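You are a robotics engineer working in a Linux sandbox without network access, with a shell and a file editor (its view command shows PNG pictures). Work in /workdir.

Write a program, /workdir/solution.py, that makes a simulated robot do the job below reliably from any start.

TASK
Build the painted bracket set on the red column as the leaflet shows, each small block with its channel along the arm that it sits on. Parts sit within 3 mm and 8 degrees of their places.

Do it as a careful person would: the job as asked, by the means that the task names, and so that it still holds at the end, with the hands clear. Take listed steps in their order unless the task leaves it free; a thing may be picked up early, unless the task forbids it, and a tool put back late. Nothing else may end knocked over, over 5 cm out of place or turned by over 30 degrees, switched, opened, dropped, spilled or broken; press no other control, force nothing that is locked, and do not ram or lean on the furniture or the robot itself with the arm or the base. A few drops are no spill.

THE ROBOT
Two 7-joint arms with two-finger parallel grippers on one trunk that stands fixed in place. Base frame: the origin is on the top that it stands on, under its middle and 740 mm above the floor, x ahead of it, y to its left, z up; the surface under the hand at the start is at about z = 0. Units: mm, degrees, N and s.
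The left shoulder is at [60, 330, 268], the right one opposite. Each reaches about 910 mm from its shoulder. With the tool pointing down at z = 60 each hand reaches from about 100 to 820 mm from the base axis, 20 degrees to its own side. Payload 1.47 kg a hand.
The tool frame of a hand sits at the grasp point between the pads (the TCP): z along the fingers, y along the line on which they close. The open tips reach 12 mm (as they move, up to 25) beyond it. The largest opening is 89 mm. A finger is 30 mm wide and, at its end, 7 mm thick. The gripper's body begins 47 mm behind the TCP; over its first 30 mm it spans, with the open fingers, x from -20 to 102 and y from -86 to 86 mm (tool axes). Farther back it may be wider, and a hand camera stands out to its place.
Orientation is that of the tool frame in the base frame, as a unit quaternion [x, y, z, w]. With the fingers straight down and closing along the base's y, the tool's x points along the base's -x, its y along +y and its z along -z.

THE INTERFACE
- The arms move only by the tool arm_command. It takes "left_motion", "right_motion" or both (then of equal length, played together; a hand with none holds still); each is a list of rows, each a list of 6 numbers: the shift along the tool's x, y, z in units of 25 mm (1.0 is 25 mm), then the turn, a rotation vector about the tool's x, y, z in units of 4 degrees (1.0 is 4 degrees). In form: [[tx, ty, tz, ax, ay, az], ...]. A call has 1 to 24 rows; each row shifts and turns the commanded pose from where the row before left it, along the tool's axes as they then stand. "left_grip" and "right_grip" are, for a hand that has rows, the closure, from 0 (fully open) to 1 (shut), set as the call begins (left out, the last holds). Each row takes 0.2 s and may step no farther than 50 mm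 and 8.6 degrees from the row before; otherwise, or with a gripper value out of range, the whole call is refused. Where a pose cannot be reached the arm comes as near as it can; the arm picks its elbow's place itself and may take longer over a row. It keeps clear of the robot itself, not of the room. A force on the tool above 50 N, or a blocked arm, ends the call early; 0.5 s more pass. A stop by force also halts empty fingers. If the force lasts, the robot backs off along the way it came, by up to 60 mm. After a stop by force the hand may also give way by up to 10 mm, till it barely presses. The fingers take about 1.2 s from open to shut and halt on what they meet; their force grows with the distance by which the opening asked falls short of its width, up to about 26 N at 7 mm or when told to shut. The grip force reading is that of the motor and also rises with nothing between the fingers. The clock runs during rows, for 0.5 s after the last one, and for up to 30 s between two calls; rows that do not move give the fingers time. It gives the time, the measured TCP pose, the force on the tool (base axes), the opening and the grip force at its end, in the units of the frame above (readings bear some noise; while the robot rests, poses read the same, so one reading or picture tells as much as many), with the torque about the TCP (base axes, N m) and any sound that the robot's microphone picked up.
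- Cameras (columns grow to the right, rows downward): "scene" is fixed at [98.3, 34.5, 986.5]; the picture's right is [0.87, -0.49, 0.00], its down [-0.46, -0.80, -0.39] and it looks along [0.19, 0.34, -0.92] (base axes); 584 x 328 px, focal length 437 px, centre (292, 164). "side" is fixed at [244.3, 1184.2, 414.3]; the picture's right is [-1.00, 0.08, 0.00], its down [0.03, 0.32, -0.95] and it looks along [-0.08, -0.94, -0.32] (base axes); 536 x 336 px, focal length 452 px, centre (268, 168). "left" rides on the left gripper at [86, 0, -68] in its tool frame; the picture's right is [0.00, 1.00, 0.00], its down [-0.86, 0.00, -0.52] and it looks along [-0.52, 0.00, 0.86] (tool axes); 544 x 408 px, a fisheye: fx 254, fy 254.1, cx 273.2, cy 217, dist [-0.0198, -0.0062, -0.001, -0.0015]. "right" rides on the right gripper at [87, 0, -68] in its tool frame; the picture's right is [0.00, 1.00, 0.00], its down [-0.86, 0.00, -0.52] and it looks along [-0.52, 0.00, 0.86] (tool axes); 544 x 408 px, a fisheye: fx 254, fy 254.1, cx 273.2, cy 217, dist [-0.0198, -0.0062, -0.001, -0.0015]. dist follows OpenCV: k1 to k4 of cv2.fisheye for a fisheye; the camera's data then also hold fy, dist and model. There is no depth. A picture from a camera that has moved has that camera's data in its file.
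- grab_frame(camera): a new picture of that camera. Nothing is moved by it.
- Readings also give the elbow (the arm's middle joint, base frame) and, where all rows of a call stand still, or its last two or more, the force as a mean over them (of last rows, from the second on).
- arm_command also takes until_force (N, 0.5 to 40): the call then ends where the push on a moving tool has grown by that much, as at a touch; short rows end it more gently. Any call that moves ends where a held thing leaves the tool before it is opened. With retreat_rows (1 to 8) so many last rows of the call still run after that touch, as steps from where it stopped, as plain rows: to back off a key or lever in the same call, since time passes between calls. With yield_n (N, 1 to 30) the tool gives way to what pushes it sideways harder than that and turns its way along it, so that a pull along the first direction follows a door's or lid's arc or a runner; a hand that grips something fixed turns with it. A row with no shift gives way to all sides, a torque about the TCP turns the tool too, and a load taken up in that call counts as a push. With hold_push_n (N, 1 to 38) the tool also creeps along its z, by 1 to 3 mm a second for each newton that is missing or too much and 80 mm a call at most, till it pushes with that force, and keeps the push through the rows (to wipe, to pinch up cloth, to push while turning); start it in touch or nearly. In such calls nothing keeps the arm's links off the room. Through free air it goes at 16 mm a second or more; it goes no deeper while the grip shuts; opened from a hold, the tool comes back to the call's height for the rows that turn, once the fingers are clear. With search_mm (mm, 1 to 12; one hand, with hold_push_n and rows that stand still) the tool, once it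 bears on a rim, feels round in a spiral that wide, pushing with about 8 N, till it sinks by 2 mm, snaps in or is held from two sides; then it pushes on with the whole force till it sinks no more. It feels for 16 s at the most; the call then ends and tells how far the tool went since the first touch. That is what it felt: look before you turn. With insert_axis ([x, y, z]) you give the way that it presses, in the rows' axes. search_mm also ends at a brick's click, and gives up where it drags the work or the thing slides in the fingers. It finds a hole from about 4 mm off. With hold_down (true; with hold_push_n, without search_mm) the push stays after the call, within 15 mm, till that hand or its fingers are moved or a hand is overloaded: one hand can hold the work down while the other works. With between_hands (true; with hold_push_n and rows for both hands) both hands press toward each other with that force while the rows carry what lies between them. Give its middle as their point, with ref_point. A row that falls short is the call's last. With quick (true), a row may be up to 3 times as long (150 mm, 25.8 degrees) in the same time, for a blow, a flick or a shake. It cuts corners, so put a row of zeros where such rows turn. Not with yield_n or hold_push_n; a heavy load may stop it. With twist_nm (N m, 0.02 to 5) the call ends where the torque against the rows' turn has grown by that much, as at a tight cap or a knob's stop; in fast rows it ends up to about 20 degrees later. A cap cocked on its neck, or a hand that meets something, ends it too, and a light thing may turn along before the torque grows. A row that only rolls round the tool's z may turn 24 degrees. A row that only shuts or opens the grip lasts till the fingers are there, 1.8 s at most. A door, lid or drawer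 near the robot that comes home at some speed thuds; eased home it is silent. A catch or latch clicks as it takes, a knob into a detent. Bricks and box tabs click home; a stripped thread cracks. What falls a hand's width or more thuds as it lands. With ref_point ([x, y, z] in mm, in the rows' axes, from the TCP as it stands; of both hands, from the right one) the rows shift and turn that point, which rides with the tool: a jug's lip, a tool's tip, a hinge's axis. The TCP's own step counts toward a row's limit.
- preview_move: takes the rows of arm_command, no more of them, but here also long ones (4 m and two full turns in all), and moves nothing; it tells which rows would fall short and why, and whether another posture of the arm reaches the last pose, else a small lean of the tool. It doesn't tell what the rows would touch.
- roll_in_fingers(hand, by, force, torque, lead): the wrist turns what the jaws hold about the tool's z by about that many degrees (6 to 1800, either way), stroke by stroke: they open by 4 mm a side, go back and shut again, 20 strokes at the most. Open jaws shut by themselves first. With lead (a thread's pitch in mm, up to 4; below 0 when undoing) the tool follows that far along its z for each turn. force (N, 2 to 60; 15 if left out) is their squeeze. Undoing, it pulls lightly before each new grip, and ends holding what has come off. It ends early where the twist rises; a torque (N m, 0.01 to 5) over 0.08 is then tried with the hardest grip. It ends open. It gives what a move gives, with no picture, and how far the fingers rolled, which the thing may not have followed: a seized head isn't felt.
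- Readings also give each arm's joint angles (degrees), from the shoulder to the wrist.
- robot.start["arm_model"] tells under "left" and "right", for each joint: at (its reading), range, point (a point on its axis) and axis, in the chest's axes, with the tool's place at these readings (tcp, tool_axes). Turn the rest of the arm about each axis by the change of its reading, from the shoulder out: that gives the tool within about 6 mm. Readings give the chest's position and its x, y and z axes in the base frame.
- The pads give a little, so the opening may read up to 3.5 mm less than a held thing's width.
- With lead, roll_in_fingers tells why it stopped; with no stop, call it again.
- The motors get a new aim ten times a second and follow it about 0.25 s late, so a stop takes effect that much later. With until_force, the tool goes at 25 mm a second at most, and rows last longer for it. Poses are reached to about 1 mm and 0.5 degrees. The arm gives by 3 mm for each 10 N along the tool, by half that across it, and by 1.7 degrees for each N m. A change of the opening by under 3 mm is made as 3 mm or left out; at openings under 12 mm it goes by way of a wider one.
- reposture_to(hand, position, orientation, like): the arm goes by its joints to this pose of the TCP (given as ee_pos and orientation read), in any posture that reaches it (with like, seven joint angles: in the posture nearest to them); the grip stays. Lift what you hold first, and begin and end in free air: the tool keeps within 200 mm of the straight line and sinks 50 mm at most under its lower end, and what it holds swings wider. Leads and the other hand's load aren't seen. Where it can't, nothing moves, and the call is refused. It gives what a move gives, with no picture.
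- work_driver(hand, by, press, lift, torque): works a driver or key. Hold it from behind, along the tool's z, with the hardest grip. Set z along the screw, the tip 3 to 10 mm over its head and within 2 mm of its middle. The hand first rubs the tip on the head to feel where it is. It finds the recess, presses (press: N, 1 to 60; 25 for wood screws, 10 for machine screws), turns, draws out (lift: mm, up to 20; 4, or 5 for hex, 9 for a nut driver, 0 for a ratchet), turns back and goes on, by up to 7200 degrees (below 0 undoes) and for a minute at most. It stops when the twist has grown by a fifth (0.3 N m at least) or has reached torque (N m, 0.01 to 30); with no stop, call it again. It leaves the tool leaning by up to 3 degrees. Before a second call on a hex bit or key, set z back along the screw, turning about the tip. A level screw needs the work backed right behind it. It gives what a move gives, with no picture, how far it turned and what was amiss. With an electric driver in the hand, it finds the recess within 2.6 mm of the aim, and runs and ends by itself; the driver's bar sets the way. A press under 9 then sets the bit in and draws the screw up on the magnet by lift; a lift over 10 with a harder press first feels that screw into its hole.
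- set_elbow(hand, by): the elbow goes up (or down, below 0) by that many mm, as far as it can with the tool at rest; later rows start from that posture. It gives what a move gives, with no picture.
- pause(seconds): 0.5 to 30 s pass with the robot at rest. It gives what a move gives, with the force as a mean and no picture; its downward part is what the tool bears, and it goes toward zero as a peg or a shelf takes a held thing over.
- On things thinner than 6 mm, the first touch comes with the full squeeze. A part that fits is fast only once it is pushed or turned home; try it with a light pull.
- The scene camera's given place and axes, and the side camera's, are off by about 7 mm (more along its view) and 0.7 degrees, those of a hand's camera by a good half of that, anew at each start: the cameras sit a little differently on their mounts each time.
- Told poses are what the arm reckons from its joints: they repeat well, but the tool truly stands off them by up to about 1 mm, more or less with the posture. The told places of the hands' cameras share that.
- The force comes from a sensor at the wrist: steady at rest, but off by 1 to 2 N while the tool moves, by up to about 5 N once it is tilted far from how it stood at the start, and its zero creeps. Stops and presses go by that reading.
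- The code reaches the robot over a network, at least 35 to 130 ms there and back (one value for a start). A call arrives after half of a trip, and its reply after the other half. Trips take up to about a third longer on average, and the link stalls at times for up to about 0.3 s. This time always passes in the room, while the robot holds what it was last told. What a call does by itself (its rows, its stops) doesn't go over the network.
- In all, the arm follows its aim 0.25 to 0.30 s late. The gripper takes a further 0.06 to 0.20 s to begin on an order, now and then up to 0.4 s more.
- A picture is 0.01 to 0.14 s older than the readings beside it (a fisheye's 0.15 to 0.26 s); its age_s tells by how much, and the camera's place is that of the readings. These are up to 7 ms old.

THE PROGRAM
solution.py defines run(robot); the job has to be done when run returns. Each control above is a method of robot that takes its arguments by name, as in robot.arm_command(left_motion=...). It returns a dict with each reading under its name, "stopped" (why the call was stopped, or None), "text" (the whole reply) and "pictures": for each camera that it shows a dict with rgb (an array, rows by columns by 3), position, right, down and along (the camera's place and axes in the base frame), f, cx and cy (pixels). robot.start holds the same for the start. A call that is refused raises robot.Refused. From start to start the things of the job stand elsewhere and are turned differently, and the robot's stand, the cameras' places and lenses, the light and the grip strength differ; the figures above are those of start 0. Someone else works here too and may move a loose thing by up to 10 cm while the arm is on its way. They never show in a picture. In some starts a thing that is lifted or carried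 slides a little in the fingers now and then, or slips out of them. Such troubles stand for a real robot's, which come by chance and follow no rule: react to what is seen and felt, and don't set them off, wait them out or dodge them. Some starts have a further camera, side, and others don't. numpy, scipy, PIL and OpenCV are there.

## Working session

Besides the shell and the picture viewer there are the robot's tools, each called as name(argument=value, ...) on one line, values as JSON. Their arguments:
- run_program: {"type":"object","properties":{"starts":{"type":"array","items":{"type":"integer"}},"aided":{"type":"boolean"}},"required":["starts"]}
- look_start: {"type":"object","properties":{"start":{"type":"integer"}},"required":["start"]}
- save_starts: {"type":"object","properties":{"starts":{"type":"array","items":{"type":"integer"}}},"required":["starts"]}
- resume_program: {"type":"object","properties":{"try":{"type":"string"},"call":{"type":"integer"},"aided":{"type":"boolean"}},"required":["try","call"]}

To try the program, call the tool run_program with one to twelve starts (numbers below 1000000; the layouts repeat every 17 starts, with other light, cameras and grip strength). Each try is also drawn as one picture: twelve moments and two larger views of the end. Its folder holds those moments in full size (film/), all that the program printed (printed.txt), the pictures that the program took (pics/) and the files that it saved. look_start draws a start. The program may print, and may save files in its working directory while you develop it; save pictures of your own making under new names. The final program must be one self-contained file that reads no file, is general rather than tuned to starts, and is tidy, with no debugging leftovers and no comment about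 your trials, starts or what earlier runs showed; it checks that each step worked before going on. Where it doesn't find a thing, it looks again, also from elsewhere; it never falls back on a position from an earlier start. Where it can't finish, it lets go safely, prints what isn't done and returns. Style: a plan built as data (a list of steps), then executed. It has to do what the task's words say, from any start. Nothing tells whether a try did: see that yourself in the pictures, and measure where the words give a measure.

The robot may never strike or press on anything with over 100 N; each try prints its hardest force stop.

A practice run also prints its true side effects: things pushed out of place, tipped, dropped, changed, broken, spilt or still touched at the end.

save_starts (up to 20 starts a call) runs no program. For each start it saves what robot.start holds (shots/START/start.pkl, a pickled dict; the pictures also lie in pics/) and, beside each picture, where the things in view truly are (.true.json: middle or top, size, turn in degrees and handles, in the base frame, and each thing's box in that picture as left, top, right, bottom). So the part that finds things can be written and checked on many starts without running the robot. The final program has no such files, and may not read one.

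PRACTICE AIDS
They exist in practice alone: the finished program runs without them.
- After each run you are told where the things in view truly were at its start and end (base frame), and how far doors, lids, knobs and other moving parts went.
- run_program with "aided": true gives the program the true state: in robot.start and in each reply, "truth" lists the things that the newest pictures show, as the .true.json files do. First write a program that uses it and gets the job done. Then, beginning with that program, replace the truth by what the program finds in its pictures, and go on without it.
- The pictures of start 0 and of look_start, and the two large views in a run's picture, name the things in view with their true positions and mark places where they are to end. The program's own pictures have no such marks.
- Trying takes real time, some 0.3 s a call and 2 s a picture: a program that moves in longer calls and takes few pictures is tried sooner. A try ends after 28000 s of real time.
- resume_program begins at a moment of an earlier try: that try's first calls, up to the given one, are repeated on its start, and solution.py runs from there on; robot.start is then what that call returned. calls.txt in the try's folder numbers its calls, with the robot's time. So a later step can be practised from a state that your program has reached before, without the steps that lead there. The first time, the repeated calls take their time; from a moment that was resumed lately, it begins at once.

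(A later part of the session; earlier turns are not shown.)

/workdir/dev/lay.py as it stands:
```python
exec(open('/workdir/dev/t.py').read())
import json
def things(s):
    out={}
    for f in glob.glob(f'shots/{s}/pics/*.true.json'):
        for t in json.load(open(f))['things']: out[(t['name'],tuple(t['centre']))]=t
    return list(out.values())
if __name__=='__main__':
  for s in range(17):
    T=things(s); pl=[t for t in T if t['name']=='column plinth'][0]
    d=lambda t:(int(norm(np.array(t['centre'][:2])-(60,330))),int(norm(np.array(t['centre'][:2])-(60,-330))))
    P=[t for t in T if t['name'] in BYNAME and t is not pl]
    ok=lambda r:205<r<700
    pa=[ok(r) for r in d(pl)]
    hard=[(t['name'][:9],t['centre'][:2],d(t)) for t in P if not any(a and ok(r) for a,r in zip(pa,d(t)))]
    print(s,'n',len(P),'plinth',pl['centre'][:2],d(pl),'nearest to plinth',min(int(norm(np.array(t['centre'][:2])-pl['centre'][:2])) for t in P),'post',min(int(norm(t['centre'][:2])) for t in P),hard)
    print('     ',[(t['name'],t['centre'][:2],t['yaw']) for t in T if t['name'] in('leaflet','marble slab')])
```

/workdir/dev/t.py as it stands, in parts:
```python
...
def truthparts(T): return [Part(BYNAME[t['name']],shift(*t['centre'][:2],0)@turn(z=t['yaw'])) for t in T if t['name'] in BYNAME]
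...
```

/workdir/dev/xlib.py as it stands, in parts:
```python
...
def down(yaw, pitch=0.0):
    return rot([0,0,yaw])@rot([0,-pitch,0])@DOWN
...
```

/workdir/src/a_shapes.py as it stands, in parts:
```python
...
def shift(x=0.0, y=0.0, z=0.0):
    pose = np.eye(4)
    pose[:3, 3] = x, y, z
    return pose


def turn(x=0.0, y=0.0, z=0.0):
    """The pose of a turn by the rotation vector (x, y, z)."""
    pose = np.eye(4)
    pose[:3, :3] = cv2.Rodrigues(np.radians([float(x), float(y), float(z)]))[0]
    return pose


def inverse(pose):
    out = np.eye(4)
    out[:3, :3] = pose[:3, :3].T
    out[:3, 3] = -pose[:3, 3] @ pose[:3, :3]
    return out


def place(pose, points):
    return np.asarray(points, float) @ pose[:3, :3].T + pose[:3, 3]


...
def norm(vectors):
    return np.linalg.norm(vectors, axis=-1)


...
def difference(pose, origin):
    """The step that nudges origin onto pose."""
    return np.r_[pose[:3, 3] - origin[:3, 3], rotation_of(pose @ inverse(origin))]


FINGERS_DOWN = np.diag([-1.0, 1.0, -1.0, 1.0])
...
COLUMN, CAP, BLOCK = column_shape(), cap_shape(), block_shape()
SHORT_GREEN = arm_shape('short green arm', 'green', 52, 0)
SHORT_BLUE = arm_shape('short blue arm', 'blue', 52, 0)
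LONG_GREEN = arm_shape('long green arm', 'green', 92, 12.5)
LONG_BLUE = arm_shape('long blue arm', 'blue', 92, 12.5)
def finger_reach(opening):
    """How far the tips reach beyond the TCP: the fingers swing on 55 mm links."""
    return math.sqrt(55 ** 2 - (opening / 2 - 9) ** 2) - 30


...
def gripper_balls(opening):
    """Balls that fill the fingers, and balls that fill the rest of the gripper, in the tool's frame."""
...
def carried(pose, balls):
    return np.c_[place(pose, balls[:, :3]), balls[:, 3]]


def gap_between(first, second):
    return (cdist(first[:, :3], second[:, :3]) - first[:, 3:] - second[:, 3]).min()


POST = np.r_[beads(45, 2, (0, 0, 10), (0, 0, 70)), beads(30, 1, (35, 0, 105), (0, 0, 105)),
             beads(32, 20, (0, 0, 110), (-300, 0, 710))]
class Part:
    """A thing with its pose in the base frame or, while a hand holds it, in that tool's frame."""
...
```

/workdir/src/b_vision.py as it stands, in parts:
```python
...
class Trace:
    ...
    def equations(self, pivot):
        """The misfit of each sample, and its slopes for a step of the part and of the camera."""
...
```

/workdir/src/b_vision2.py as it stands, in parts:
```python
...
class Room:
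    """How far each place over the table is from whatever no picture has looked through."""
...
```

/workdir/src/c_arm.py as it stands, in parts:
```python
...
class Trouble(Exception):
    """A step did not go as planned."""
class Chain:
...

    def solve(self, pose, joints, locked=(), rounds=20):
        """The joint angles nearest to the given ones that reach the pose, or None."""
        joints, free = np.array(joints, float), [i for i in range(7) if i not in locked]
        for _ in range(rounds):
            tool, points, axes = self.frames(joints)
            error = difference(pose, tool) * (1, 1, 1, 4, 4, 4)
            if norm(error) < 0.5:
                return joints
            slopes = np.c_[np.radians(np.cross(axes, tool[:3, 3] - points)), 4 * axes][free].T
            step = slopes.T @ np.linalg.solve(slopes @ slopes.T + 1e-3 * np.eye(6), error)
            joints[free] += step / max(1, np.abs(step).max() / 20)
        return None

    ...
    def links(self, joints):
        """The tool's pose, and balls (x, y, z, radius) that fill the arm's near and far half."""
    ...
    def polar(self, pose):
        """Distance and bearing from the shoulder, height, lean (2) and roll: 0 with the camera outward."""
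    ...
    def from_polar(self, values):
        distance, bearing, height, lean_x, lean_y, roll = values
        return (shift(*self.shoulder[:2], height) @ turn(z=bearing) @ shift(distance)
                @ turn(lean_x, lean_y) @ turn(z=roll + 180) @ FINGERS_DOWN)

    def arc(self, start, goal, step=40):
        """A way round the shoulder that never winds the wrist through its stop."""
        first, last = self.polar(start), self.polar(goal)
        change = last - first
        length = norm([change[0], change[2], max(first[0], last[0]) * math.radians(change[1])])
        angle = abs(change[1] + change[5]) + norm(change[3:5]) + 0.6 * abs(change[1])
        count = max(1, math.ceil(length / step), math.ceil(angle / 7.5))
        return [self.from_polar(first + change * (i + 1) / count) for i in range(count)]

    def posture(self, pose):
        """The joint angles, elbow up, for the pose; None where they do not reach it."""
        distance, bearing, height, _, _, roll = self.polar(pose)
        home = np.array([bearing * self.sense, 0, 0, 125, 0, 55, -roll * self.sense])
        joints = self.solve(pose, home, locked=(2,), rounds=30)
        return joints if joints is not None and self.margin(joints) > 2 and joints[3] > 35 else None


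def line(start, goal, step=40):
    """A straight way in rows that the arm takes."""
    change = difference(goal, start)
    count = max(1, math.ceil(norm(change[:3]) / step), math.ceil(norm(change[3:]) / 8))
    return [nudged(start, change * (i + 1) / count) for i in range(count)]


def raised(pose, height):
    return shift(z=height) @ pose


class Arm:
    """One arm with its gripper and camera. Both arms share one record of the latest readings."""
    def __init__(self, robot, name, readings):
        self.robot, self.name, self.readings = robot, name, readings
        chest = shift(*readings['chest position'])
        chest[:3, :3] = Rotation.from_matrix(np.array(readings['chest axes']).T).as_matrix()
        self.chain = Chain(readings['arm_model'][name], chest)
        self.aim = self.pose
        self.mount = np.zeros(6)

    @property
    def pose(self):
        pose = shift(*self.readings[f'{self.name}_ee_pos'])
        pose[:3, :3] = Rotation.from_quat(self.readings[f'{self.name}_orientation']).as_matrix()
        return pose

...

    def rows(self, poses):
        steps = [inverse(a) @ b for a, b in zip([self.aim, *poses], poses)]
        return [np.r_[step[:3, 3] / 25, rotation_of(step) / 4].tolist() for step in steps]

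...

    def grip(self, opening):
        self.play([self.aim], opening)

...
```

```bash
cd /workdir && python3 - <<'E'
s=open('/workdir/src/c_arm.py').read()
s=s.replace('''    def arc(self, start, goal, step=40):
        """A way round the shoulder that never winds the wrist through its stop."""
        first, last = self.polar(start), self.polar(goal)
        change = last - first
        length = norm([change[0], change[2], max(first[0], last[0]) * math.radians(change[1])])
        angle = abs(change[1] + change[5]) + norm(change[3:5]) + 0.6 * abs(change[1])
        count = max(1, math.ceil(length / step), math.ceil(angle / 7.5))
        return [self.from_polar(first + change * (i + 1) / count) for i in range(count)]

    def posture(self, pose):
        """The joint angles, elbow up, for the pose; None where they do not reach it."""
        distance, bearing, height, _, _, roll = self.polar(pose)
        home = np.array([bearing * self.sense, 0, 0, 125, 0, 55, -roll * self.sense])
        joints = self.solve(pose, home, locked=(2,), rounds=30)
        return joints if joints is not None and self.margin(joints) > 2 and joints[3] > 35 else None
''','''    def posture(self, pose):
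        """The joint angles, elbow up, for the pose; None where they do not reach it."""
        distance, bearing, _, _, _, roll = self.polar(pose)
        home = np.array([bearing * self.sense, 0, 0, 125, 0, 55, -roll * self.sense])
        joints = self.solve(pose, home, locked=(2,)) if distance < 850 else None
        return joints if joints is not None and self.margin(joints) > 4 and joints[3] > 35 else None
''').replace("locked=(), rounds=20","locked=()").replace("for _ in range(rounds):","for _ in range(25):")
s=s.replace('''        self.mount = np.zeros(6)

    @property
    def pose''','''        self.mount = np.zeros(6)
        self.side = np.sign(self.chain.shoulder[1])
        self.rest = self.chain.from_polar([330, 85 * self.side, 350, 0, 0, 0])
        self.resting_balls = self.balls(self.chain.posture(self.rest))

    @property
    def pose''')
s=s.replace('''    def rows(self, poses):''','''    def balls(self, joints):
        tool, near, far = self.chain.links(joints)
        return np.vstack([near, far, *(carried(tool, balls) for balls in gripper_balls(89))])

    def rows(self, poses):''')
s=s.replace('''    def grip(self, opening):''','''    def swing(self, goal):
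        """Goes to the goal joint by joint, ending with the elbow up."""
        try:
            reply = self.robot.reposture_to(hand=self.name, position=goal[:3, 3].tolist(),
                                            orientation=Rotation.from_matrix(goal[:3, :3]).as_quat().tolist(),
                                            like=self.chain.posture(goal).tolist())
        except self.robot.Refused as refusal:
            raise Trouble(f'the {self.name} arm finds no way: {refusal}') from None
        self.readings.update(reply)
        self.aim = self.pose if reply['stopped'] else goal
        if reply['stopped']:
            raise Trouble(f'the {self.name} arm did not arrive: {reply["stopped"]}')

    def grip(self, opening):''')
open('/workdir/src/c_arm.py','w').write(s)
E
cat > src/d_scene.py <<'E'


# ---------------------------------------------------------------- planning

Grip = namedtuple('Grip', 'hold width cost')
Choice = namedtuple('Choice', 'cost part arm grip direct')

# For each shape: its width between the pads, and (offset along it, height of the tips, cost).
FINGER_PLACES = {
    CAP: (56, [(0, 10, 0)]),
    BLOCK: (30, [(0, 3.3, 0)]),
    SHORT_GREEN: (18, [(0, 16.5, 0), (28, 16.5, 1), (-28, 16.5, 1), (46, 8, 2), (-46, 8, 2)]),
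    SHORT_BLUE: (18, [(28, 16.5, 0), (-28, 16.5, 0), (46, 8, 1.5), (-46, 8, 1.5)]),
    LONG_GREEN: (18, [(0, 14, 0), (28, 23, 1), (-28, 23, 1), (60, 18, 3), (-60, 18, 3)]),
    LONG_BLUE: (18, [(28, 23, 0), (-28, 23, 0), (60, 18, 3), (-60, 18, 3)]),
}
TILTS = (0, -15, 15, -25, 25, -35, 35, 45)
OPEN_TO_TAKE, OPEN_TO_LEAVE = 20, 10
RELAY_COST = 6


def grips(part):
    """The ways to hold a part, cheapest first. A hold is the tool's pose in the part's frame."""
    width, places = FINGER_PLACES[part.shape]
    ways = []
    for (along, height, cost), yaw, tilt in itertools.product(places, range(0, 360, 90 if width > 20 else 180), TILTS):
        rise = 15.5 * math.sin(math.radians(abs(tilt)))
        hold = (shift(along, 0, height + rise) @ turn(z=yaw) @ FINGERS_DOWN @ turn(y=tilt)
                @ shift(z=-finger_reach(width)))
        if height + 2 * rise < part.shape.high[2] + 5:
            ways.append(Grip(hold, width, cost + abs(tilt) / 10))
    return sorted(ways, key=lambda grip: grip.cost)


def alike(shape, pose):
    """The poses in which the shape looks the same as in this one."""
    return [pose @ turn(z=yaw) for yaw in range(0, 360, shape.period)]


def backed(pose, distance):
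    return pose @ shift(z=-distance)


class Scene:
    """What is known of the table, and which ways the arms can take over it."""

    def __init__(self, arms):
        self.arms, self.room = arms, Room()
        self.loose, self.built = [], {}
        self.outline = None
        self.failures = []

    @property
    def parts(self):
        return self.loose + list(self.built.values())

    def other(self, arm):
        return self.arms[arm is self.arms[0]]

    def risk(self, arm, joints, opening, spared=(), load=None, margin=1.5):
        """Infinite where the arm would touch the robot or a part; else it grows near the unseen."""
        if joints is None:
            return math.inf
        tool, near, far = arm.chain.links(joints)
        fingers, body = (carried(tool, balls) for balls in gripper_balls(round(opening)))
        outer = np.r_[fingers, body]
        if load:
            points = place(tool @ load.pose, load.shape.points[::8])
            fingers = np.r_[fingers, np.c_[points, np.zeros(len(points))]]
        moving = np.r_[fingers, body, far]
        gaps = [gap_between(outer, near) - 36, gap_between(np.r_[fingers, body], near) - 15,
                gap_between(moving, POST) - 20, gap_between(moving, self.other(arm).resting_balls) - 25]
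        moving[:, 3] += np.r_[np.full(len(fingers), margin), np.full(len(body) + len(far), max(margin, 6))]
        gaps.append((moving[:, 2] - moving[:, 3]).min())
        for part in self.parts:
            if part.holder is None and part not in spared:
                close = moving[norm(moving[:, :3] - part.middle) < part.shape.radius + moving[:, 3] + 5]
                if len(close):
                    gaps.append((part.shape.distance(place(inverse(part.pose), close[:, :3])) - close[:, 3]).min())
        if min(gaps) < 0:
            return math.inf
        return (max(0, 5 - self.room.gap(moving)) / 5 + max(0, 20 - arm.chain.margin(joints)) / 30
                + max(0, 10 - min(gaps[:4])) / 20)

    def work_risk(self, arm, pose, opening, spared=()):
        """The risk of coming to the pose along the fingers."""
        risk = 0
        for distance in (0, 22, 45):
            if risk < math.inf:
                risk = max(risk, self.risk(arm, arm.chain.posture(backed(pose, distance)), opening, spared))
        return risk

    def best_hold(self, arm, poses, grip, spared=()):
        """Of these poses of a held part, the one that is safest to set it down in, with its risk."""
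        return min(((self.work_risk(arm, pose @ grip.hold, grip.width + OPEN_TO_LEAVE, spared), pose)
                    for pose in poses), key=lambda entry: entry[0])

    def choose(self, candidates, goal, limit=math.inf):
        """Which part to take, with which arm and how, to bring it to the goal or at least nearer."""
        best = Choice(limit, None, None, None, False)
        for rank, part in enumerate(candidates):
            for grip, arm in itertools.product(grips(part), self.arms):
                pose = part.pose @ grip.hold
                cost = grip.cost + 1.5 * rank + sum(2 for failed in self.failures if norm(difference(pose, failed)) < 12)
                if cost < best.cost:
                    cost += self.work_risk(arm, pose, grip.width + OPEN_TO_TAKE, [part])
                if cost < best.cost:
                    onward = self.best_hold(arm, alike(part.shape, goal), grip, [part])[0]
                    cost += min(onward + grip.cost, RELAY_COST)
                    if cost < best.cost:
                        best = Choice(cost, part, arm, grip, onward + grip.cost < RELAY_COST)
        return best if best.part else None

    def clearing(self, arm, part, grip, goal):
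        """A free place on the table to set a held part down, from which it can be taken to the goal."""
        shape = part.shape
        low, high = self.outline.min_bound, self.outline.max_bound
        grid = np.array(list(itertools.product(*(np.arange(a, b, 25) for a, b in zip(low, high)), [0])))
        grid = grid[np.argsort(norm(grid - arm.pose[:3, 3]))]
        standing = [other for other in self.parts if other.holder is None]
        for limit in (1.5, RELAY_COST, math.inf):
            for middle, yaw in itertools.product(grid, range(0, 360, 45)):
                pose = shift(*middle) @ turn(z=yaw)
                points = place(pose, shape.points[::8])
                if ((points[:, :2] @ self.outline.equations[:, :2].T + self.outline.equations[:, 2]).max() < 0
                        and self.room.gap(np.c_[points, np.zeros(len(points))]) > 20
                        and gap_between(np.c_[points, np.zeros(len(points))], POST) > 30
                        and all(other.shape.distance(place(inverse(other.pose), points)).min() > 25 for other in standing)
                        and self.best_hold(arm, [pose], grip)[0] < limit
                        and (limit == math.inf or self.choose([Part(shape, pose)], goal, limit))):
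                    return pose
        raise Trouble(f'there is no free place for the {shape.name}')

    def route(self, arm, goal, opening, load=None):
        """The poses on a clear way to the goal: up from where the arm is, round, and down."""
        chain, best = arm.chain, (math.inf, None)
        ends = [chain.polar(arm.aim), chain.polar(goal)]
        if chain.posture(goal) is None:
            raise Trouble(f'the {arm.name} arm does not reach there')
        lowest = max(125, *(end[2] for end in ends))
        for height, nearest, farthest in itertools.product(np.arange(lowest, max(lowest, 380) + 1, 40), (0, 280), (900, 560)):
            first, last = (np.r_[np.clip(end[0], nearest, farthest), end[1], height, end[3:]] for end in ends)
            count = math.ceil(max(1, abs(last[0] - first[0]) / 220, abs(last[1] - first[1]) / 60))
            vias = [chain.from_polar(first + (last - first) * i / count) for i in range(count + 1)]
            postures = [chain.posture(via) for via in vias]
            if any(joints is None for joints in postures):
                continue
            across = [(a + (b - a) * share, 20) for a, b in zip(postures, postures[1:])
                      for share in np.linspace(0, 1, 2 + int(np.abs(b - a).max() / 12 + np.abs(b - a)[:4].max() / 5))]
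            legs = line(arm.aim, vias[0], 25)[1:] + line(goal, vias[-1], 25)
            risk = 0
            for joints, margin in itertools.chain(across, ((chain.posture(pose), 1.5) for pose in legs)):
                risk = max(risk, self.risk(arm, joints, opening, (), load, margin) * (1 if margin > 2 else 0.3))
                if risk + (height - lowest) / 200 >= best[0]:
                    break
            else:
                best = (risk + (height - lowest) / 200, vias)
        if best[1] is None:
            raise Trouble(f'the {arm.name} arm has no clear way')
        return best[1]
E
cat > /tmp/pl.py <<'E'
exec(open('/workdir/dev/lay.py').read().split("if __name__")[0])
import time,sys,os
os.chdir('/workdir')
Step = namedtuple('Step', 'name shape place')
PL=[Step('cap',CAP,shift(z=125.6)),Step('sg',SHORT_GREEN,shift(z=146.6)),Step('sb',SHORT_BLUE,shift(z=146.6)@turn(z=90))]
PL+=[Step(f'b{a}',BLOCK,turn(z=a)@shift(52,0,172.6)) for a in (0,180,90,270)]
PL+=[Step('lg',LONG_GREEN,shift(z=172.6)),Step('lb',LONG_BLUE,shift(z=172.6)@turn(z=90))]
PL+=[Step(f'B{a}',BLOCK,turn(z=a)@shift(92,0,211.1)) for a in (0,180,90,270)]
for s in range(int(sys.argv[1]),17,2):
    st=pickle.load(open(f'shots/{s}/start.pkl','rb')); rd=dict(st)
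    arms=[Arm(None,n,rd) for n in ('left','right')]; S=Scene(arms); P=truthparts(things(s))
    S.room.depth=S.room.depth*0+500.
    col=[p for p in P if p.shape is COLUMN][0]; S.built['column']=col; S.loose=[p for p in P if p is not col]
    S.outline=ConvexHull(np.vstack([place(p.pose,p.shape.corners)[:,:2] for p in P]+[a.chain.shoulder[:2] for a in arms]))
    for a in arms: a.aim=a.rest
    out=[]; t0=time.time()
    for step in PL:
        goal=col.pose@step.place
        for k in range(3):
            c=S.choose(sorted([p for p in S.loose if p.shape is step.shape],key=lambda p:norm(p.middle-col.middle)),goal)
            if not c: out.append(step.name+':NONE'); break
            A=c.arm; S.other(A).aim=S.other(A).rest; g=c.part.pose@c.grip.hold; txt=f'{step.name}:{A.name[0]}{c.cost:.1f}'
            try:
                v=S.route(A,backed(g,40),c.grip.width+20); txt+=f'/{v[0][2,3]:.0f}'; A.aim=backed(g,45)
                c.part.pose=inverse(c.grip.hold); c.part.holder=A
                if c.direct: to=S.best_hold(A,alike(step.shape,goal),c.grip)[1]
                else: to=S.clearing(A,c.part,c.grip,goal); txt+='RELAY'
                v=S.route(A,raised(to@c.grip.hold,60),c.grip.width,c.part); txt+=f'/{v[0][2,3]:.0f}'
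            except Trouble as e: txt+=' '+str(e); to=goal
            out.append(txt); c.part.pose=to; c.part.holder=None; A.aim=backed(to@c.grip.hold,45)
            if c.direct: S.loose.remove(c.part); S.built[step.name]=c.part; break
    print(s,round(time.time()-t0),' '.join(out),flush=True)
E
export OMP_NUM_THREADS=1; (python3 /tmp/pl.py 0 > /tmp/o0 2>&1 & python3 /tmp/pl.py 1 > /tmp/o1 2>&1; wait); cat /tmp/o0 /tmp/o1
```

```text
0 5 cap:l0.0/350/217 sg:l0.0/242/248 sb:l0.0/233/248 b0:l0.4/233/261 b180:l1.5/246/261 b90:l1.6/246/261 b270:l1.5/246/261 lg:l3.3/246/275 lb:l0.0/298/321 B0:l1.5/266/299 B180:l1.8/284/299 B90:l4.6/284/302 B270:l9.8 the left arm has no clear way
2 5 cap:l0.0 the left arm has no clear way sg:l0.0/242/248 sb:r0.0/350/248 b0:l0.0/350/261 b180:l1.5/246/261 b90:r1.5/350/261 b270:r3.0 the right arm has no clear way lg:r5.1 the right arm has no clear way lb:l0.0/350/281 B0:l1.5/266/299 B180:r1.8 the right arm has no clear way B90:l1.5/350/299 B270:l3.0/284/302
4 3 cap:r0.0/350/217 sg:r0.0/242/248 sb:l0.0/350/248 b0:l0.0/233/261 b180:r0.0/350/261 b90:l0.0/350/261 b270:r0.0/350/261 lg:l3.5/350/275 lb:l0.0/298/281 B0:r0.2/350/299 B180:l0.0/350/299 B90:l0.0/284/299 B270:l3.1/284/302
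6 3 cap:l0.0/350/217 sg:r0.0/350/248 sb:l0.0/350/248 b0:l0.0/233/261 b180:l0.0/246/261 b90:r0.0/350/261 b270:l0.0/350/261 lg:r0.1 the right arm has no clear way lb:l0.0/350/321 B0:l0.0/266/299 B180:r1.5/350/299 B90:r1.5/284/299 B270:l3.0 the left arm has no clear way
8 3 cap:r0.0/350/217 sg:r3.0 the right arm has no clear way sb:l0.0/350/248 b0:l0.0/233/261 b180:r0.0/350/261 b90:l0.0/350/261 b270:l0.0/246/261 lg:r2.4 the right arm has no clear way lb:r0.0/266/321 B0:l0.0/350/299 B180:l0.0/284/299 B90:l0.0/284/299 B270:r0.5/350/299
10 3 cap:l0.4 the left arm has no clear way sg:r0.0/350/248 sb:l0.0/350/248 b0:l0.0/233/261 b180:l3.0/246/264 b90:l1.5 the left arm has no clear way b270:l1.5/246/261 lg:r0.0 the right arm has no clear way lb:l0.0/350/281 B0:l1.5/266/299 B180:l1.5/284/299 B90:l1.5 the left arm has no clear way B270:r3.2/350/302
12 3 cap:r0.0/350/217 sg:r0.0/242/248 sb:l0.0/350/248 b0:l0.0/233/261 b180:r0.0/350/261 b90:l1.5/350/261 b270:l3.0 the left arm has no clear way lg:r0.3 the right arm has no clear way lb:l0.0/350/281 B0:l1.5/266/299 B180:r1.5/350/299 B90:r1.5/284/299 B270:l3.5 the left arm has no clear way
14 3 cap:l0.0/350/217 sg:l0.3/242/248 sb:r0.0/350/248 b0:l0.0/350/261 b180:l0.0/246/261 b90:l0.0/246/261 b270:r0.0 the right arm has no clear way lg:r5.0 the right arm has no clear way lb:l0.0/350/321 B0:l0.0/266/299 B180:l0.0/284/299 B90:l0.0/284/299 B270:l0.4 the left arm has no clear way
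16 6 cap:l0.0/350/217 sg:l0.0/242/248 sb:l0.0/233/248 b0:l3.0/233/264 b180:l3.0/247/264 b90:l3.0/247/264 b270:l1.7/247/261 lg:l3.5/246/275 lb:l0.0/298/281 B0:l3.0/266/299 B180:l3.0/284/299 B90:l5.5/284/343 B270:l7.3/324/304
1 6 cap:l0.1/350/217 sg:l5.5/242/251 sb:l0.0/235/248 b0:l1.5/233/261 b180:l3.0/246/264 b90:l1.5/247/261 b270:l1.5/246/261 lg:l0.0/246/272 lb:l0.0/257/281 B0:l3.0/266/299 B180:l5.3/284/303 B90:l5.0/284/302 B270:l7.2/286/304
3 3 cap:l0.0/350/217 sg:r2.0 the right arm has no clear way sb:l0.0/350/248 b0:l0.0/233/261 b180:l0.0/366/301 b90:l0.0/246/261 b270:l0.0 the left arm has no clear way lg:r0.0/350/272 lb:l0.0/350/281 B0:l0.0/266/299 B180:l0.0/284/299 B90:r0.0/350/299 B270:l3.1/350/302
5 4 cap:l0.0/350/217 sg:l0.2/242/248 sb:l0.0/233/248 b0:l0.0/233/261 b180:r0.0/350/261 b90:l0.0/350/261 b270:l1.7/246/261 lg:l7.3/246/276 lb:l0.0/293/281 B0:l1.5/266/299 B180:r1.5/350/299 B90:l1.5/350/299 B270:r3.0 the right arm has no clear way
7 6 cap:l0.0/350/217 sg:l0.0/242/248 sb:l0.0/233/248 b0:l0.3/233/261 b180:l3.3/246/261 b90:l5.5/246/265 b270:l4.5/246/261 lg:l0.0/246/272 lb:l0.0/257/281 B0:l4.7/266/299 B180:l5.0/284/302 B90:l7.0/286/303 B270:r9.7 the right arm has no clear way B270:l0.0/350/299
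9 5 cap:l0.0/350/217 sg:r0.1 the right arm has no clear way sb:l0.0/350/248 b0:l1.5/233/261 b180:l1.5/246/261 b90:l1.9 the left arm has no clear way b270:l1.5/246/261 lg:r0.0/350/272 lb:l0.0/350/281 B0:r1.5/350/299 B180:r3.0/284/299 B90:r4.8/284/302 B270:l5.0 the left arm has no clear way
11 7 cap:l0.2/350/217 sg:l0.1/242/248 sb:l0.0/233/248 b0:l0.1/233/261 b180:l4.5/246/261 b90:l4.7/246/264 b270:l4.7/247/261 lg:l2.4/246/281 lb:l0.0 the left arm has no clear way B0:l4.5/266/299 B180:l6.8/284/303 B90:r6.5 the right arm has no clear way B270:l7.5/350/304
13 3 cap:l0.0/350/217 sg:r0.0 the right arm has no clear way sb:l0.0/350/248 b0:r0.0/350/261 b180:l0.0/350/261 b90:l0.0 the left arm has no clear way b270:l1.5/246/261 lg:l0.0/246/272 lb:r0.0/350/281 B0:r1.5/266/299 B180:l3.0 the left arm has no clear way B90:r1.5/350/299 B270:l3.2 the left arm has no clear way
15 6 cap:l0.0/350/217 sg:l0.0/242/248 sb:l3.1/233/251 b0:r3.3/350/264 b180:l3.0/350/264 b90:l3.2/247/261 b270:l4.5/246/261 lg:l0.4/246/272 lb:l0.0/297/321 B0:r4.5/350/302 B180:l3.0/350/299 B90:l4.9/284/302 B270:l7.4 the left arm has no clear way
```

```bash
cd /workdir && python3 - <<'E'
s=open('/workdir/src/d_scene.py').read()
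i=s.index("    def route(self")
s=s[:i]+'''    def way_up(self, arm, pose, height, opening, load):
        """The safest pose at that height that a straight way joins with this one, with its risk."""
        chain, best = arm.chain, (math.inf, None)
        above = raised(pose, height - pose[2, 3])
        distance, bearing = chain.polar(pose)[:2]
        outward = turn(z=bearing)[:3, 0] * (np.clip(distance, 280, 560) - distance)
        for extra, offset in enumerate([(0, 0, 0), outward, (70, 0, 0), (150, 0, 0), (100, 100 * arm.side, 0)]):
            via = shift(*offset) @ above
            risk = 0.05 * extra + self.risk(arm, chain.posture(via), opening, (), load, 20)
            for step in line(pose, via, 20)[1:-1]:
                if risk < best[0]:
                    risk = max(risk, 0.3 * self.risk(arm, chain.posture(step), opening, (), load))
            if risk < best[0]:
                best = (risk, via)
        return best

    def route(self, arm, goal, opening, load=None):
        """The poses on a clear way to the goal, no higher than need be: up, and round the shoulder."""
        chain, best = arm.chain, (math.inf, None)
        lowest = max(125, arm.aim[2, 3], goal[2, 3])
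        for height in np.arange(lowest, max(lowest, 380) + 1, 35):
            detour = (height - lowest) / 200
            if detour >= best[0]:
                break
            risks, ends = zip(*(self.way_up(arm, end, height, opening, load) for end in (arm.aim, goal)))
            if max(risks) + detour >= best[0]:
                continue
            first, last = (chain.polar(end) for end in ends)
            count = math.ceil(max(2, abs(last[0] - first[0]) / 220, abs(last[1] - first[1]) / 60))
            for bulge in (0, 70, 140, -70):
                vias = [chain.from_polar(first + (last - first) * share + (bulge * (0 < share < 1), 0, 0, 0, 0, 0))
                        for share in np.linspace(0, 1, count + 1)]
                risk = detour + abs(bulge) / 500 + max(*risks, self.swing_risk(arm, vias, opening, load))
                if risk < best[0]:
                    best = (risk, vias)
                if risk < detour + max(risks) + 0.1:
                    break
        if best[1] is None:
            raise Trouble(f'the {arm.name} arm has no clear way')
        return best[1]

    def swing_risk(self, arm, vias, opening, load):
        """The risk of going through the poses joint by joint."""
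        postures, risk = [arm.chain.posture(via) for via in vias], 0
        if any(joints is None for joints in postures):
            return math.inf
        for first, last in zip(postures, postures[1:]):
            change = last - first
            for share in np.linspace(0, 1, 2 + int(np.abs(change).max() / 15 + np.abs(change[:4]).max() / 4)):
                if risk < math.inf:
                    risk = max(risk, self.risk(arm, first + change * share, opening, (), load, 20))
        return risk
'''
open('/workdir/src/d_scene.py','w').write(s)
s=open('/tmp/pl.py').read()
s=s.replace("except Trouble as e: txt+=' '+str(e); to=goal","except Trouble as e: txt+=' '+str(e)+str((c.part.holder is not None,g[:3,3].round(),A.chain.polar(g).round(),A.chain.polar(A.aim).round())); to=goal")
open('/tmp/pl.py','w').write(s)
E
export OMP_NUM_THREADS=1; (python3 /tmp/pl.py 0 > /tmp/o0 2>&1 & python3 /tmp/pl.py 1 > /tmp/o1 2>&1; wait); cat /tmp/o0 /tmp/o1
```

```text
0 4 cap:l0.0/350/217 sg:l0.0/202/248 sb:l0.0/233/248 b0:l0.4/233/261 b180:l1.5/246/261 b90:l1.6/246/261 b270:l1.5/246/261 lg:l3.3/246/275 lb:l0.0/258/281 B0:l1.5/266/299 B180:l1.8/284/299 B90:l4.6/284/302 B270:l9.8 the left arm has no clear way(False, array([193., 350.,  32.]), array([ 134.,    9.,   32.,  -44.,    8., -101.]), array([385.,  10., 286.,   3.,  15., -10.]))
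2 4 cap:l0.0/350/217 sg:l0.0/202/248 sb:r0.0/350/248 b0:l0.0/350/261 b180:l1.5/246/261 b90:r1.5/350/261 b270:r3.0/246/264 lg:r5.1/247/276 lb:l0.0/350/281 B0:l1.5/266/299 B180:r1.8/350/299 B90:l1.5/350/299 B270:l3.0/284/302
4 2 cap:r0.0/350/217 sg:r0.0/237/248 sb:l0.0/350/248 b0:l0.0/233/261 b180:r0.0/350/261 b90:l0.0/350/261 b270:r0.0/350/261 lg:l3.5/350/275 lb:l0.0/258/281 B0:r0.2/350/299 B180:l0.0/350/299 B90:l0.0/284/299 B270:l3.1/284/302
6 2 cap:l0.0/350/217 sg:r0.0/350/248 sb:l0.0/350/248 b0:l0.0/233/261 b180:l0.0/246/261 b90:r0.0/350/261 b270:l0.0/350/261 lg:r0.1/350/342 lb:l0.0/350/281 B0:l0.0/266/299 B180:r1.5/350/299 B90:r1.5/284/299 B270:l3.0/350/302
8 2 cap:r0.0/350/217 sg:r3.0/202/251 sb:l0.0/350/248 b0:l0.0/233/261 b180:r0.0/350/261 b90:l0.0/350/261 b270:l0.0/246/261 lg:r2.4/350/281 lb:r0.0/266/316 B0:l0.0/350/299 B180:l0.0/284/299 B90:l0.0/284/299 B270:r0.5/350/299
10 2 cap:l0.4/350/217 sg:r0.0/350/248 sb:l0.0/350/248 b0:l0.0/233/261 b180:l3.0/246/264 b90:l1.5/247/261 b270:l1.5/246/261 lg:r0.0/350/272 lb:l0.0/350/281 B0:l1.5/266/299 B180:l1.5/284/299 B90:l1.5 the left arm has no clear way(False, array([ 320., -340.,   28.]), array([ 719.,  -69.,   28.,    0.,   -0., -114.]), array([496., -62., 284.,   0.,  -0., -17.])) B270:r3.2/350/302
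12 3 cap:r0.0/350/217 sg:r0.0/202/248 sb:l0.0/350/248 b0:l0.0/233/261 b180:r0.0/350/261 b90:l1.5/350/261 b270:l3.0/246/264 lg:r0.3/350/272 lb:l0.0/350/281 B0:l1.5/266/299 B180:r1.5/350/299 B90:r1.5/284/299 B270:l3.5/350/302
14 2 cap:l0.0/350/217 sg:l0.3/202/248 sb:r0.0/350/248 b0:l0.0/350/261 b180:l0.0/246/261 b90:l0.0/246/261 b270:r0.0/350/261 lg:r5.0/246/276 lb:l0.0/350/316 B0:l0.0/266/299 B180:l0.0/284/299 B90:l0.0/284/299 B270:l0.4/284/299
16 4 cap:l0.0/350/217 sg:l0.0/202/248 sb:l0.0/233/248 b0:l3.0/233/264 b180:l3.0/247/264 b90:l3.0/247/264 b270:l1.7/247/261 lg:l3.5/246/275 lb:l0.0/258/281 B0:l3.0/266/299 B180:l3.0/284/299 B90:l5.5/284/303 B270:l7.3/319/304
1 5 cap:l0.1/350/217 sg:l5.5/202/251 sb:l0.0/235/248 b0:l1.5/233/261 b180:l3.0/246/264 b90:l1.5/247/261 b270:l1.5/246/261 lg:l0.0/246/272 lb:l0.0/257/281 B0:l3.0/266/299 B180:l5.3/284/303 B90:l5.0/284/302 B270:l7.2/286/304
3 2 cap:l0.0/350/217 sg:r2.0/350/248 sb:l0.0/350/248 b0:l0.0/233/261 b180:l0.0/246/261 b90:l0.0/246/261 b270:l0.0/246/261 lg:r0.0/350/272 lb:l0.0/350/281 B0:l0.0/266/299 B180:l0.0/284/299 B90:r0.0/350/299 B270:l3.1/350/302
5 3 cap:l0.0/350/217 sg:l0.2/202/248 sb:l0.0/233/248 b0:l0.0/233/261 b180:r0.0/350/261 b90:l0.0/350/261 b270:l1.7/246/261 lg:l7.3/246/276 lb:l0.0/253/281 B0:l1.5/266/299 B180:r1.5/350/299 B90:l1.5/350/299 B270:r3.0/350/302
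7 5 cap:l0.0/350/217 sg:l0.0/202/248 sb:l0.0/233/248 b0:l0.3/233/261 b180:l3.3/246/261 b90:l5.5/246/265 b270:l4.5/246/261 lg:l0.0/246/272 lb:l0.0/257/281 B0:l4.7/266/299 B180:l5.0/284/302 B90:l7.0/286/303 B270:r9.7 the right arm has no clear way(False, array([171., 367.,  32.]), array([706.,  81.,  32.,  31., -15.,  64.]), array([330., -85., 350.,   0.,  -0.,  -0.])) B270:l0.0/350/299
9 4 cap:l0.0/350/217 sg:r0.1/350/248 sb:l0.0/350/248 b0:l1.5/233/261 b180:l1.5/246/261 b90:l1.9/246/261 b270:l1.5/246/261 lg:r0.0/350/272 lb:l0.0/350/281 B0:r1.5/350/299 B180:r3.0/284/299 B90:r4.8/284/302 B270:l5.0 the left arm has no clear way(False, array([430., -30.,  32.]), array([516., -44.,  32.,  -6.,  24.,  13.]), array([330.,  85., 350.,   0.,  -0.,  -0.]))
11 6 cap:l0.2/350/217 sg:l0.1/202/248 sb:l0.0/233/248 b0:l0.1/233/261 b180:l4.5/246/261 b90:l4.7/246/264 b270:l4.7/247/261 lg:l2.4/246/281 lb:l0.0/266/281 B0:l4.5/266/299 B180:l6.8/284/303 B90:r6.5/350/303 B270:l7.5/350/304
13 3 cap:l0.0/350/217 sg:r0.0/350/248 sb:l0.0/350/248 b0:r0.0/350/261 b180:l0.0/350/261 b90:l0.0/246/261 b270:l1.5/246/261 lg:l0.0/246/272 lb:r0.0/350/281 B0:r1.5/266/299 B180:l3.0/350/302 B90:r1.5/350/299 B270:l3.2 the left arm has no clear way(False, array([ 218., -318.,   31.]), array([667., -76.,  31., -15.,  -2., -81.]), array([330.,  85., 350.,   0.,  -0.,  -0.]))
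15 5 cap:l0.0/350/217 sg:l0.0/202/248 sb:l3.1/233/251 b0:r3.3/350/264 b180:l3.0/350/264 b90:l3.2/247/261 b270:l4.5/246/261 lg:l0.4/246/272 lb:l0.0/257/281 B0:r4.5/350/302 B180:l3.0/350/299 B90:l4.9/284/302 B270:l7.4 the left arm has no clear way(False, array([213., 351.,  32.]), array([154.,   8.,  32.,  34.,  10., -74.]), array([364.,   8., 286.,  15.,  -2., -98.]))
```

```bash
cd /workdir && python3 - <<'E'
import pickle,numpy as np
for s in range(17):
    d=pickle.load(open(f'/workdir/shots/{s}/start.pkl','rb')); print(s,d['left_ee_pos'],d['right_ee_pos'],d['left_joint angles'],d['chest position'])
E
python3 - <<'E'
import pickle
C,N=pickle.load(open('/workdir/runs/010_start3/log.pkl','rb'))
for n,k,r in C[20:30]: print(n,list(r.keys())[:4],r.get('pictures',{}).keys(),len(r.get('truth') or []))
print(C[25][2]['text'])
E
```

```text
0 [370.4, 536.9, 313.5] [317.7, 43.5, 370.6] [-47.7, -21.2, 11.7, 123.4, 4.3, 77.3, 142.3] [-0.0, -0.1, 268.0]
1 [367.6, 491.9, 324.1] [461.0, 40.0, 345.0] [-38.9, -25.9, 8.8, 125.6, 3.9, 80.1, 148.4] [0.0, -0.1, 268.0]
2 [389.2, 430.7, 335.4] [493.7, 16.6, 296.9] [-36.3, -27.2, 14.9, 124.2, 6.8, 82.3, 156.1] [0.1, -0.1, 268.0]
3 [425.6, 181.3, 306.8] [431.6, -169.0, 266.4] [39.3, -17.0, -14.8, 120.7, -4.4, 75.8, -153.8] [0.1, -0.2, 268.1]
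4 [400.8, 231.5, 323.4] [490.4, -90.5, 281.4] [75.2, -37.1, -43.2, 123.4, -24.4, 85.8, -139.6] [0.1, -0.0, 267.8]
5 [443.2, 462.7, 282.5] [462.8, -1.6, 273.3] [-58.2, -17.3, 34.5, 122.3, 10.2, 72.4, 152.0] [0.1, -0.2, 267.9]
6 [344.7, 185.9, 347.2] [379.9, -95.6, 361.3] [62.6, -35.2, -25.2, 125.3, -14.2, 87.3, -137.7] [-0.2, 0.0, 268.1]
7 [68.3, 730.7, 373.0] [462.7, 12.7, 360.0] [-86.7, -14.5, -1.8, 108.2, -0.4, 86.2, 91.6] [-0.2, -0.0, 267.9]
8 [399.4, 233.6, 320.9] [376.1, -110.9, 349.3] [82.3, -42.2, -46.7, 123.6, -29.4, 88.4, -135.0] [0.1, -0.0, 268.1]
9 [443.9, 133.6, 263.0] [424.4, -184.3, 290.4] [40.2, -8.8, -12.4, 120.4, -2.0, 68.1, -151.0] [-0.0, -0.1, 268.0]
10 [340.9, 191.1, 360.2] [438.5, -146.6, 295.3] [51.9, -33.6, -17.9, 123.8, -9.7, 88.5, -142.8] [0.2, 0.1, 268.1]
11 [67.5, 730.2, 364.5] [455.9, 80.9, 268.5] [-87.1, -14.7, -1.5, 109.9, -0.5, 84.9, 91.5] [0.3, 0.1, 268.1]
12 [379.9, 96.7, 303.4] [421.7, -190.3, 276.5] [48.8, -16.3, -11.0, 121.0, -3.4, 75.2, -140.7] [0.1, 0.0, 268.0]
13 [366.4, 137.8, 343.4] [416.2, -203.5, 290.4] [61.2, -24.9, -22.8, 119.9, -9.5, 83.4, -138.5] [-0.0, 0.0, 267.9]
14 [430.9, 438.5, 272.7] [460.5, -40.2, 353.0] [-64.0, -24.0, 40.9, 126.8, 16.2, 72.5, 149.4] [0.1, -0.2, 268.0]
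15 [68.0, 730.3, 314.6] [462.2, 7.3, 322.6] [-85.9, -15.3, -2.6, 118.5, -0.7, 76.8, 91.8] [0.0, -0.0, 268.0]
16 [369.4, 390.3, 370.0] [456.0, 81.0, 264.0] [-46.6, -34.9, 24.0, 121.5, 13.5, 91.0, 153.7] [-0.1, 0.0, 268.0]
reposture_to ['stopped', 'text', 'clock', 'left_ee_pos'] dict_keys([]) 16
arm_command ['stopped', 'text', 'clock', 'left_ee_pos'] dict_keys([]) 16
arm_command ['stopped', 'text', 'clock', 'left_ee_pos'] dict_keys([]) 16
grab_frame ['stopped', 'text', 'taken', 'truth'] dict_keys(['right']) 16
arm_command ['stopped', 'text', 'clock', 'left_ee_pos'] dict_keys([]) 16
reposture_to ['stopped', 'text', 'clock', 'left_ee_pos'] dict_keys([]) 15
arm_command ['stopped', 'text', 'clock', 'left_ee_pos'] dict_keys([]) 16
arm_command ['stopped', 'text', 'clock', 'left_ee_pos'] dict_keys([]) 16
arm_command ['stopped', 'text', 'clock', 'left_ee_pos'] dict_keys([]) 16
grab_frame ['stopped', 'text', 'taken', 'truth'] dict_keys(['right']) 16
clock: 33.5
left_ee_pos: [330.2, 519.1, 350.0]
left_orientation: [0.954, 0.301, 0.002, 0.0]
left_force: [0.1, 0.3, -0.1]
left_moment: [-0.05, 0.01, 0.0]
left_grip_width: 88.8
left_grip_force: 0.1
left_joint angles: [-33.5, -28.8, -1.1, 123.9, -0.5, 84.7, 0.5]
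left_elbow: [-19.8, 278.0, 550.2]
right_ee_pos: [304.8, -14.6, 279.5]
right_orientation: [0.283, 0.959, 0.001, 0.001]
right_force: [-0.5, 0.0, -0.2]
right_moment: [0.0, -0.06, 0.0]
right_grip_width: 88.8
right_grip_force: 0.1
right_joint angles: [51.5, -15.2, 0.6, 124.2, 0.1, 70.9, -95.0]
right_elbow: [43.0, -349.9, 564.9]
chest position: [0.1, -0.2, 268.1]
chest axes: [[1.0, 0.0, 0.0], [0.0, 1.0, 0.0], [0.0, 0.0, 1.0]]
```

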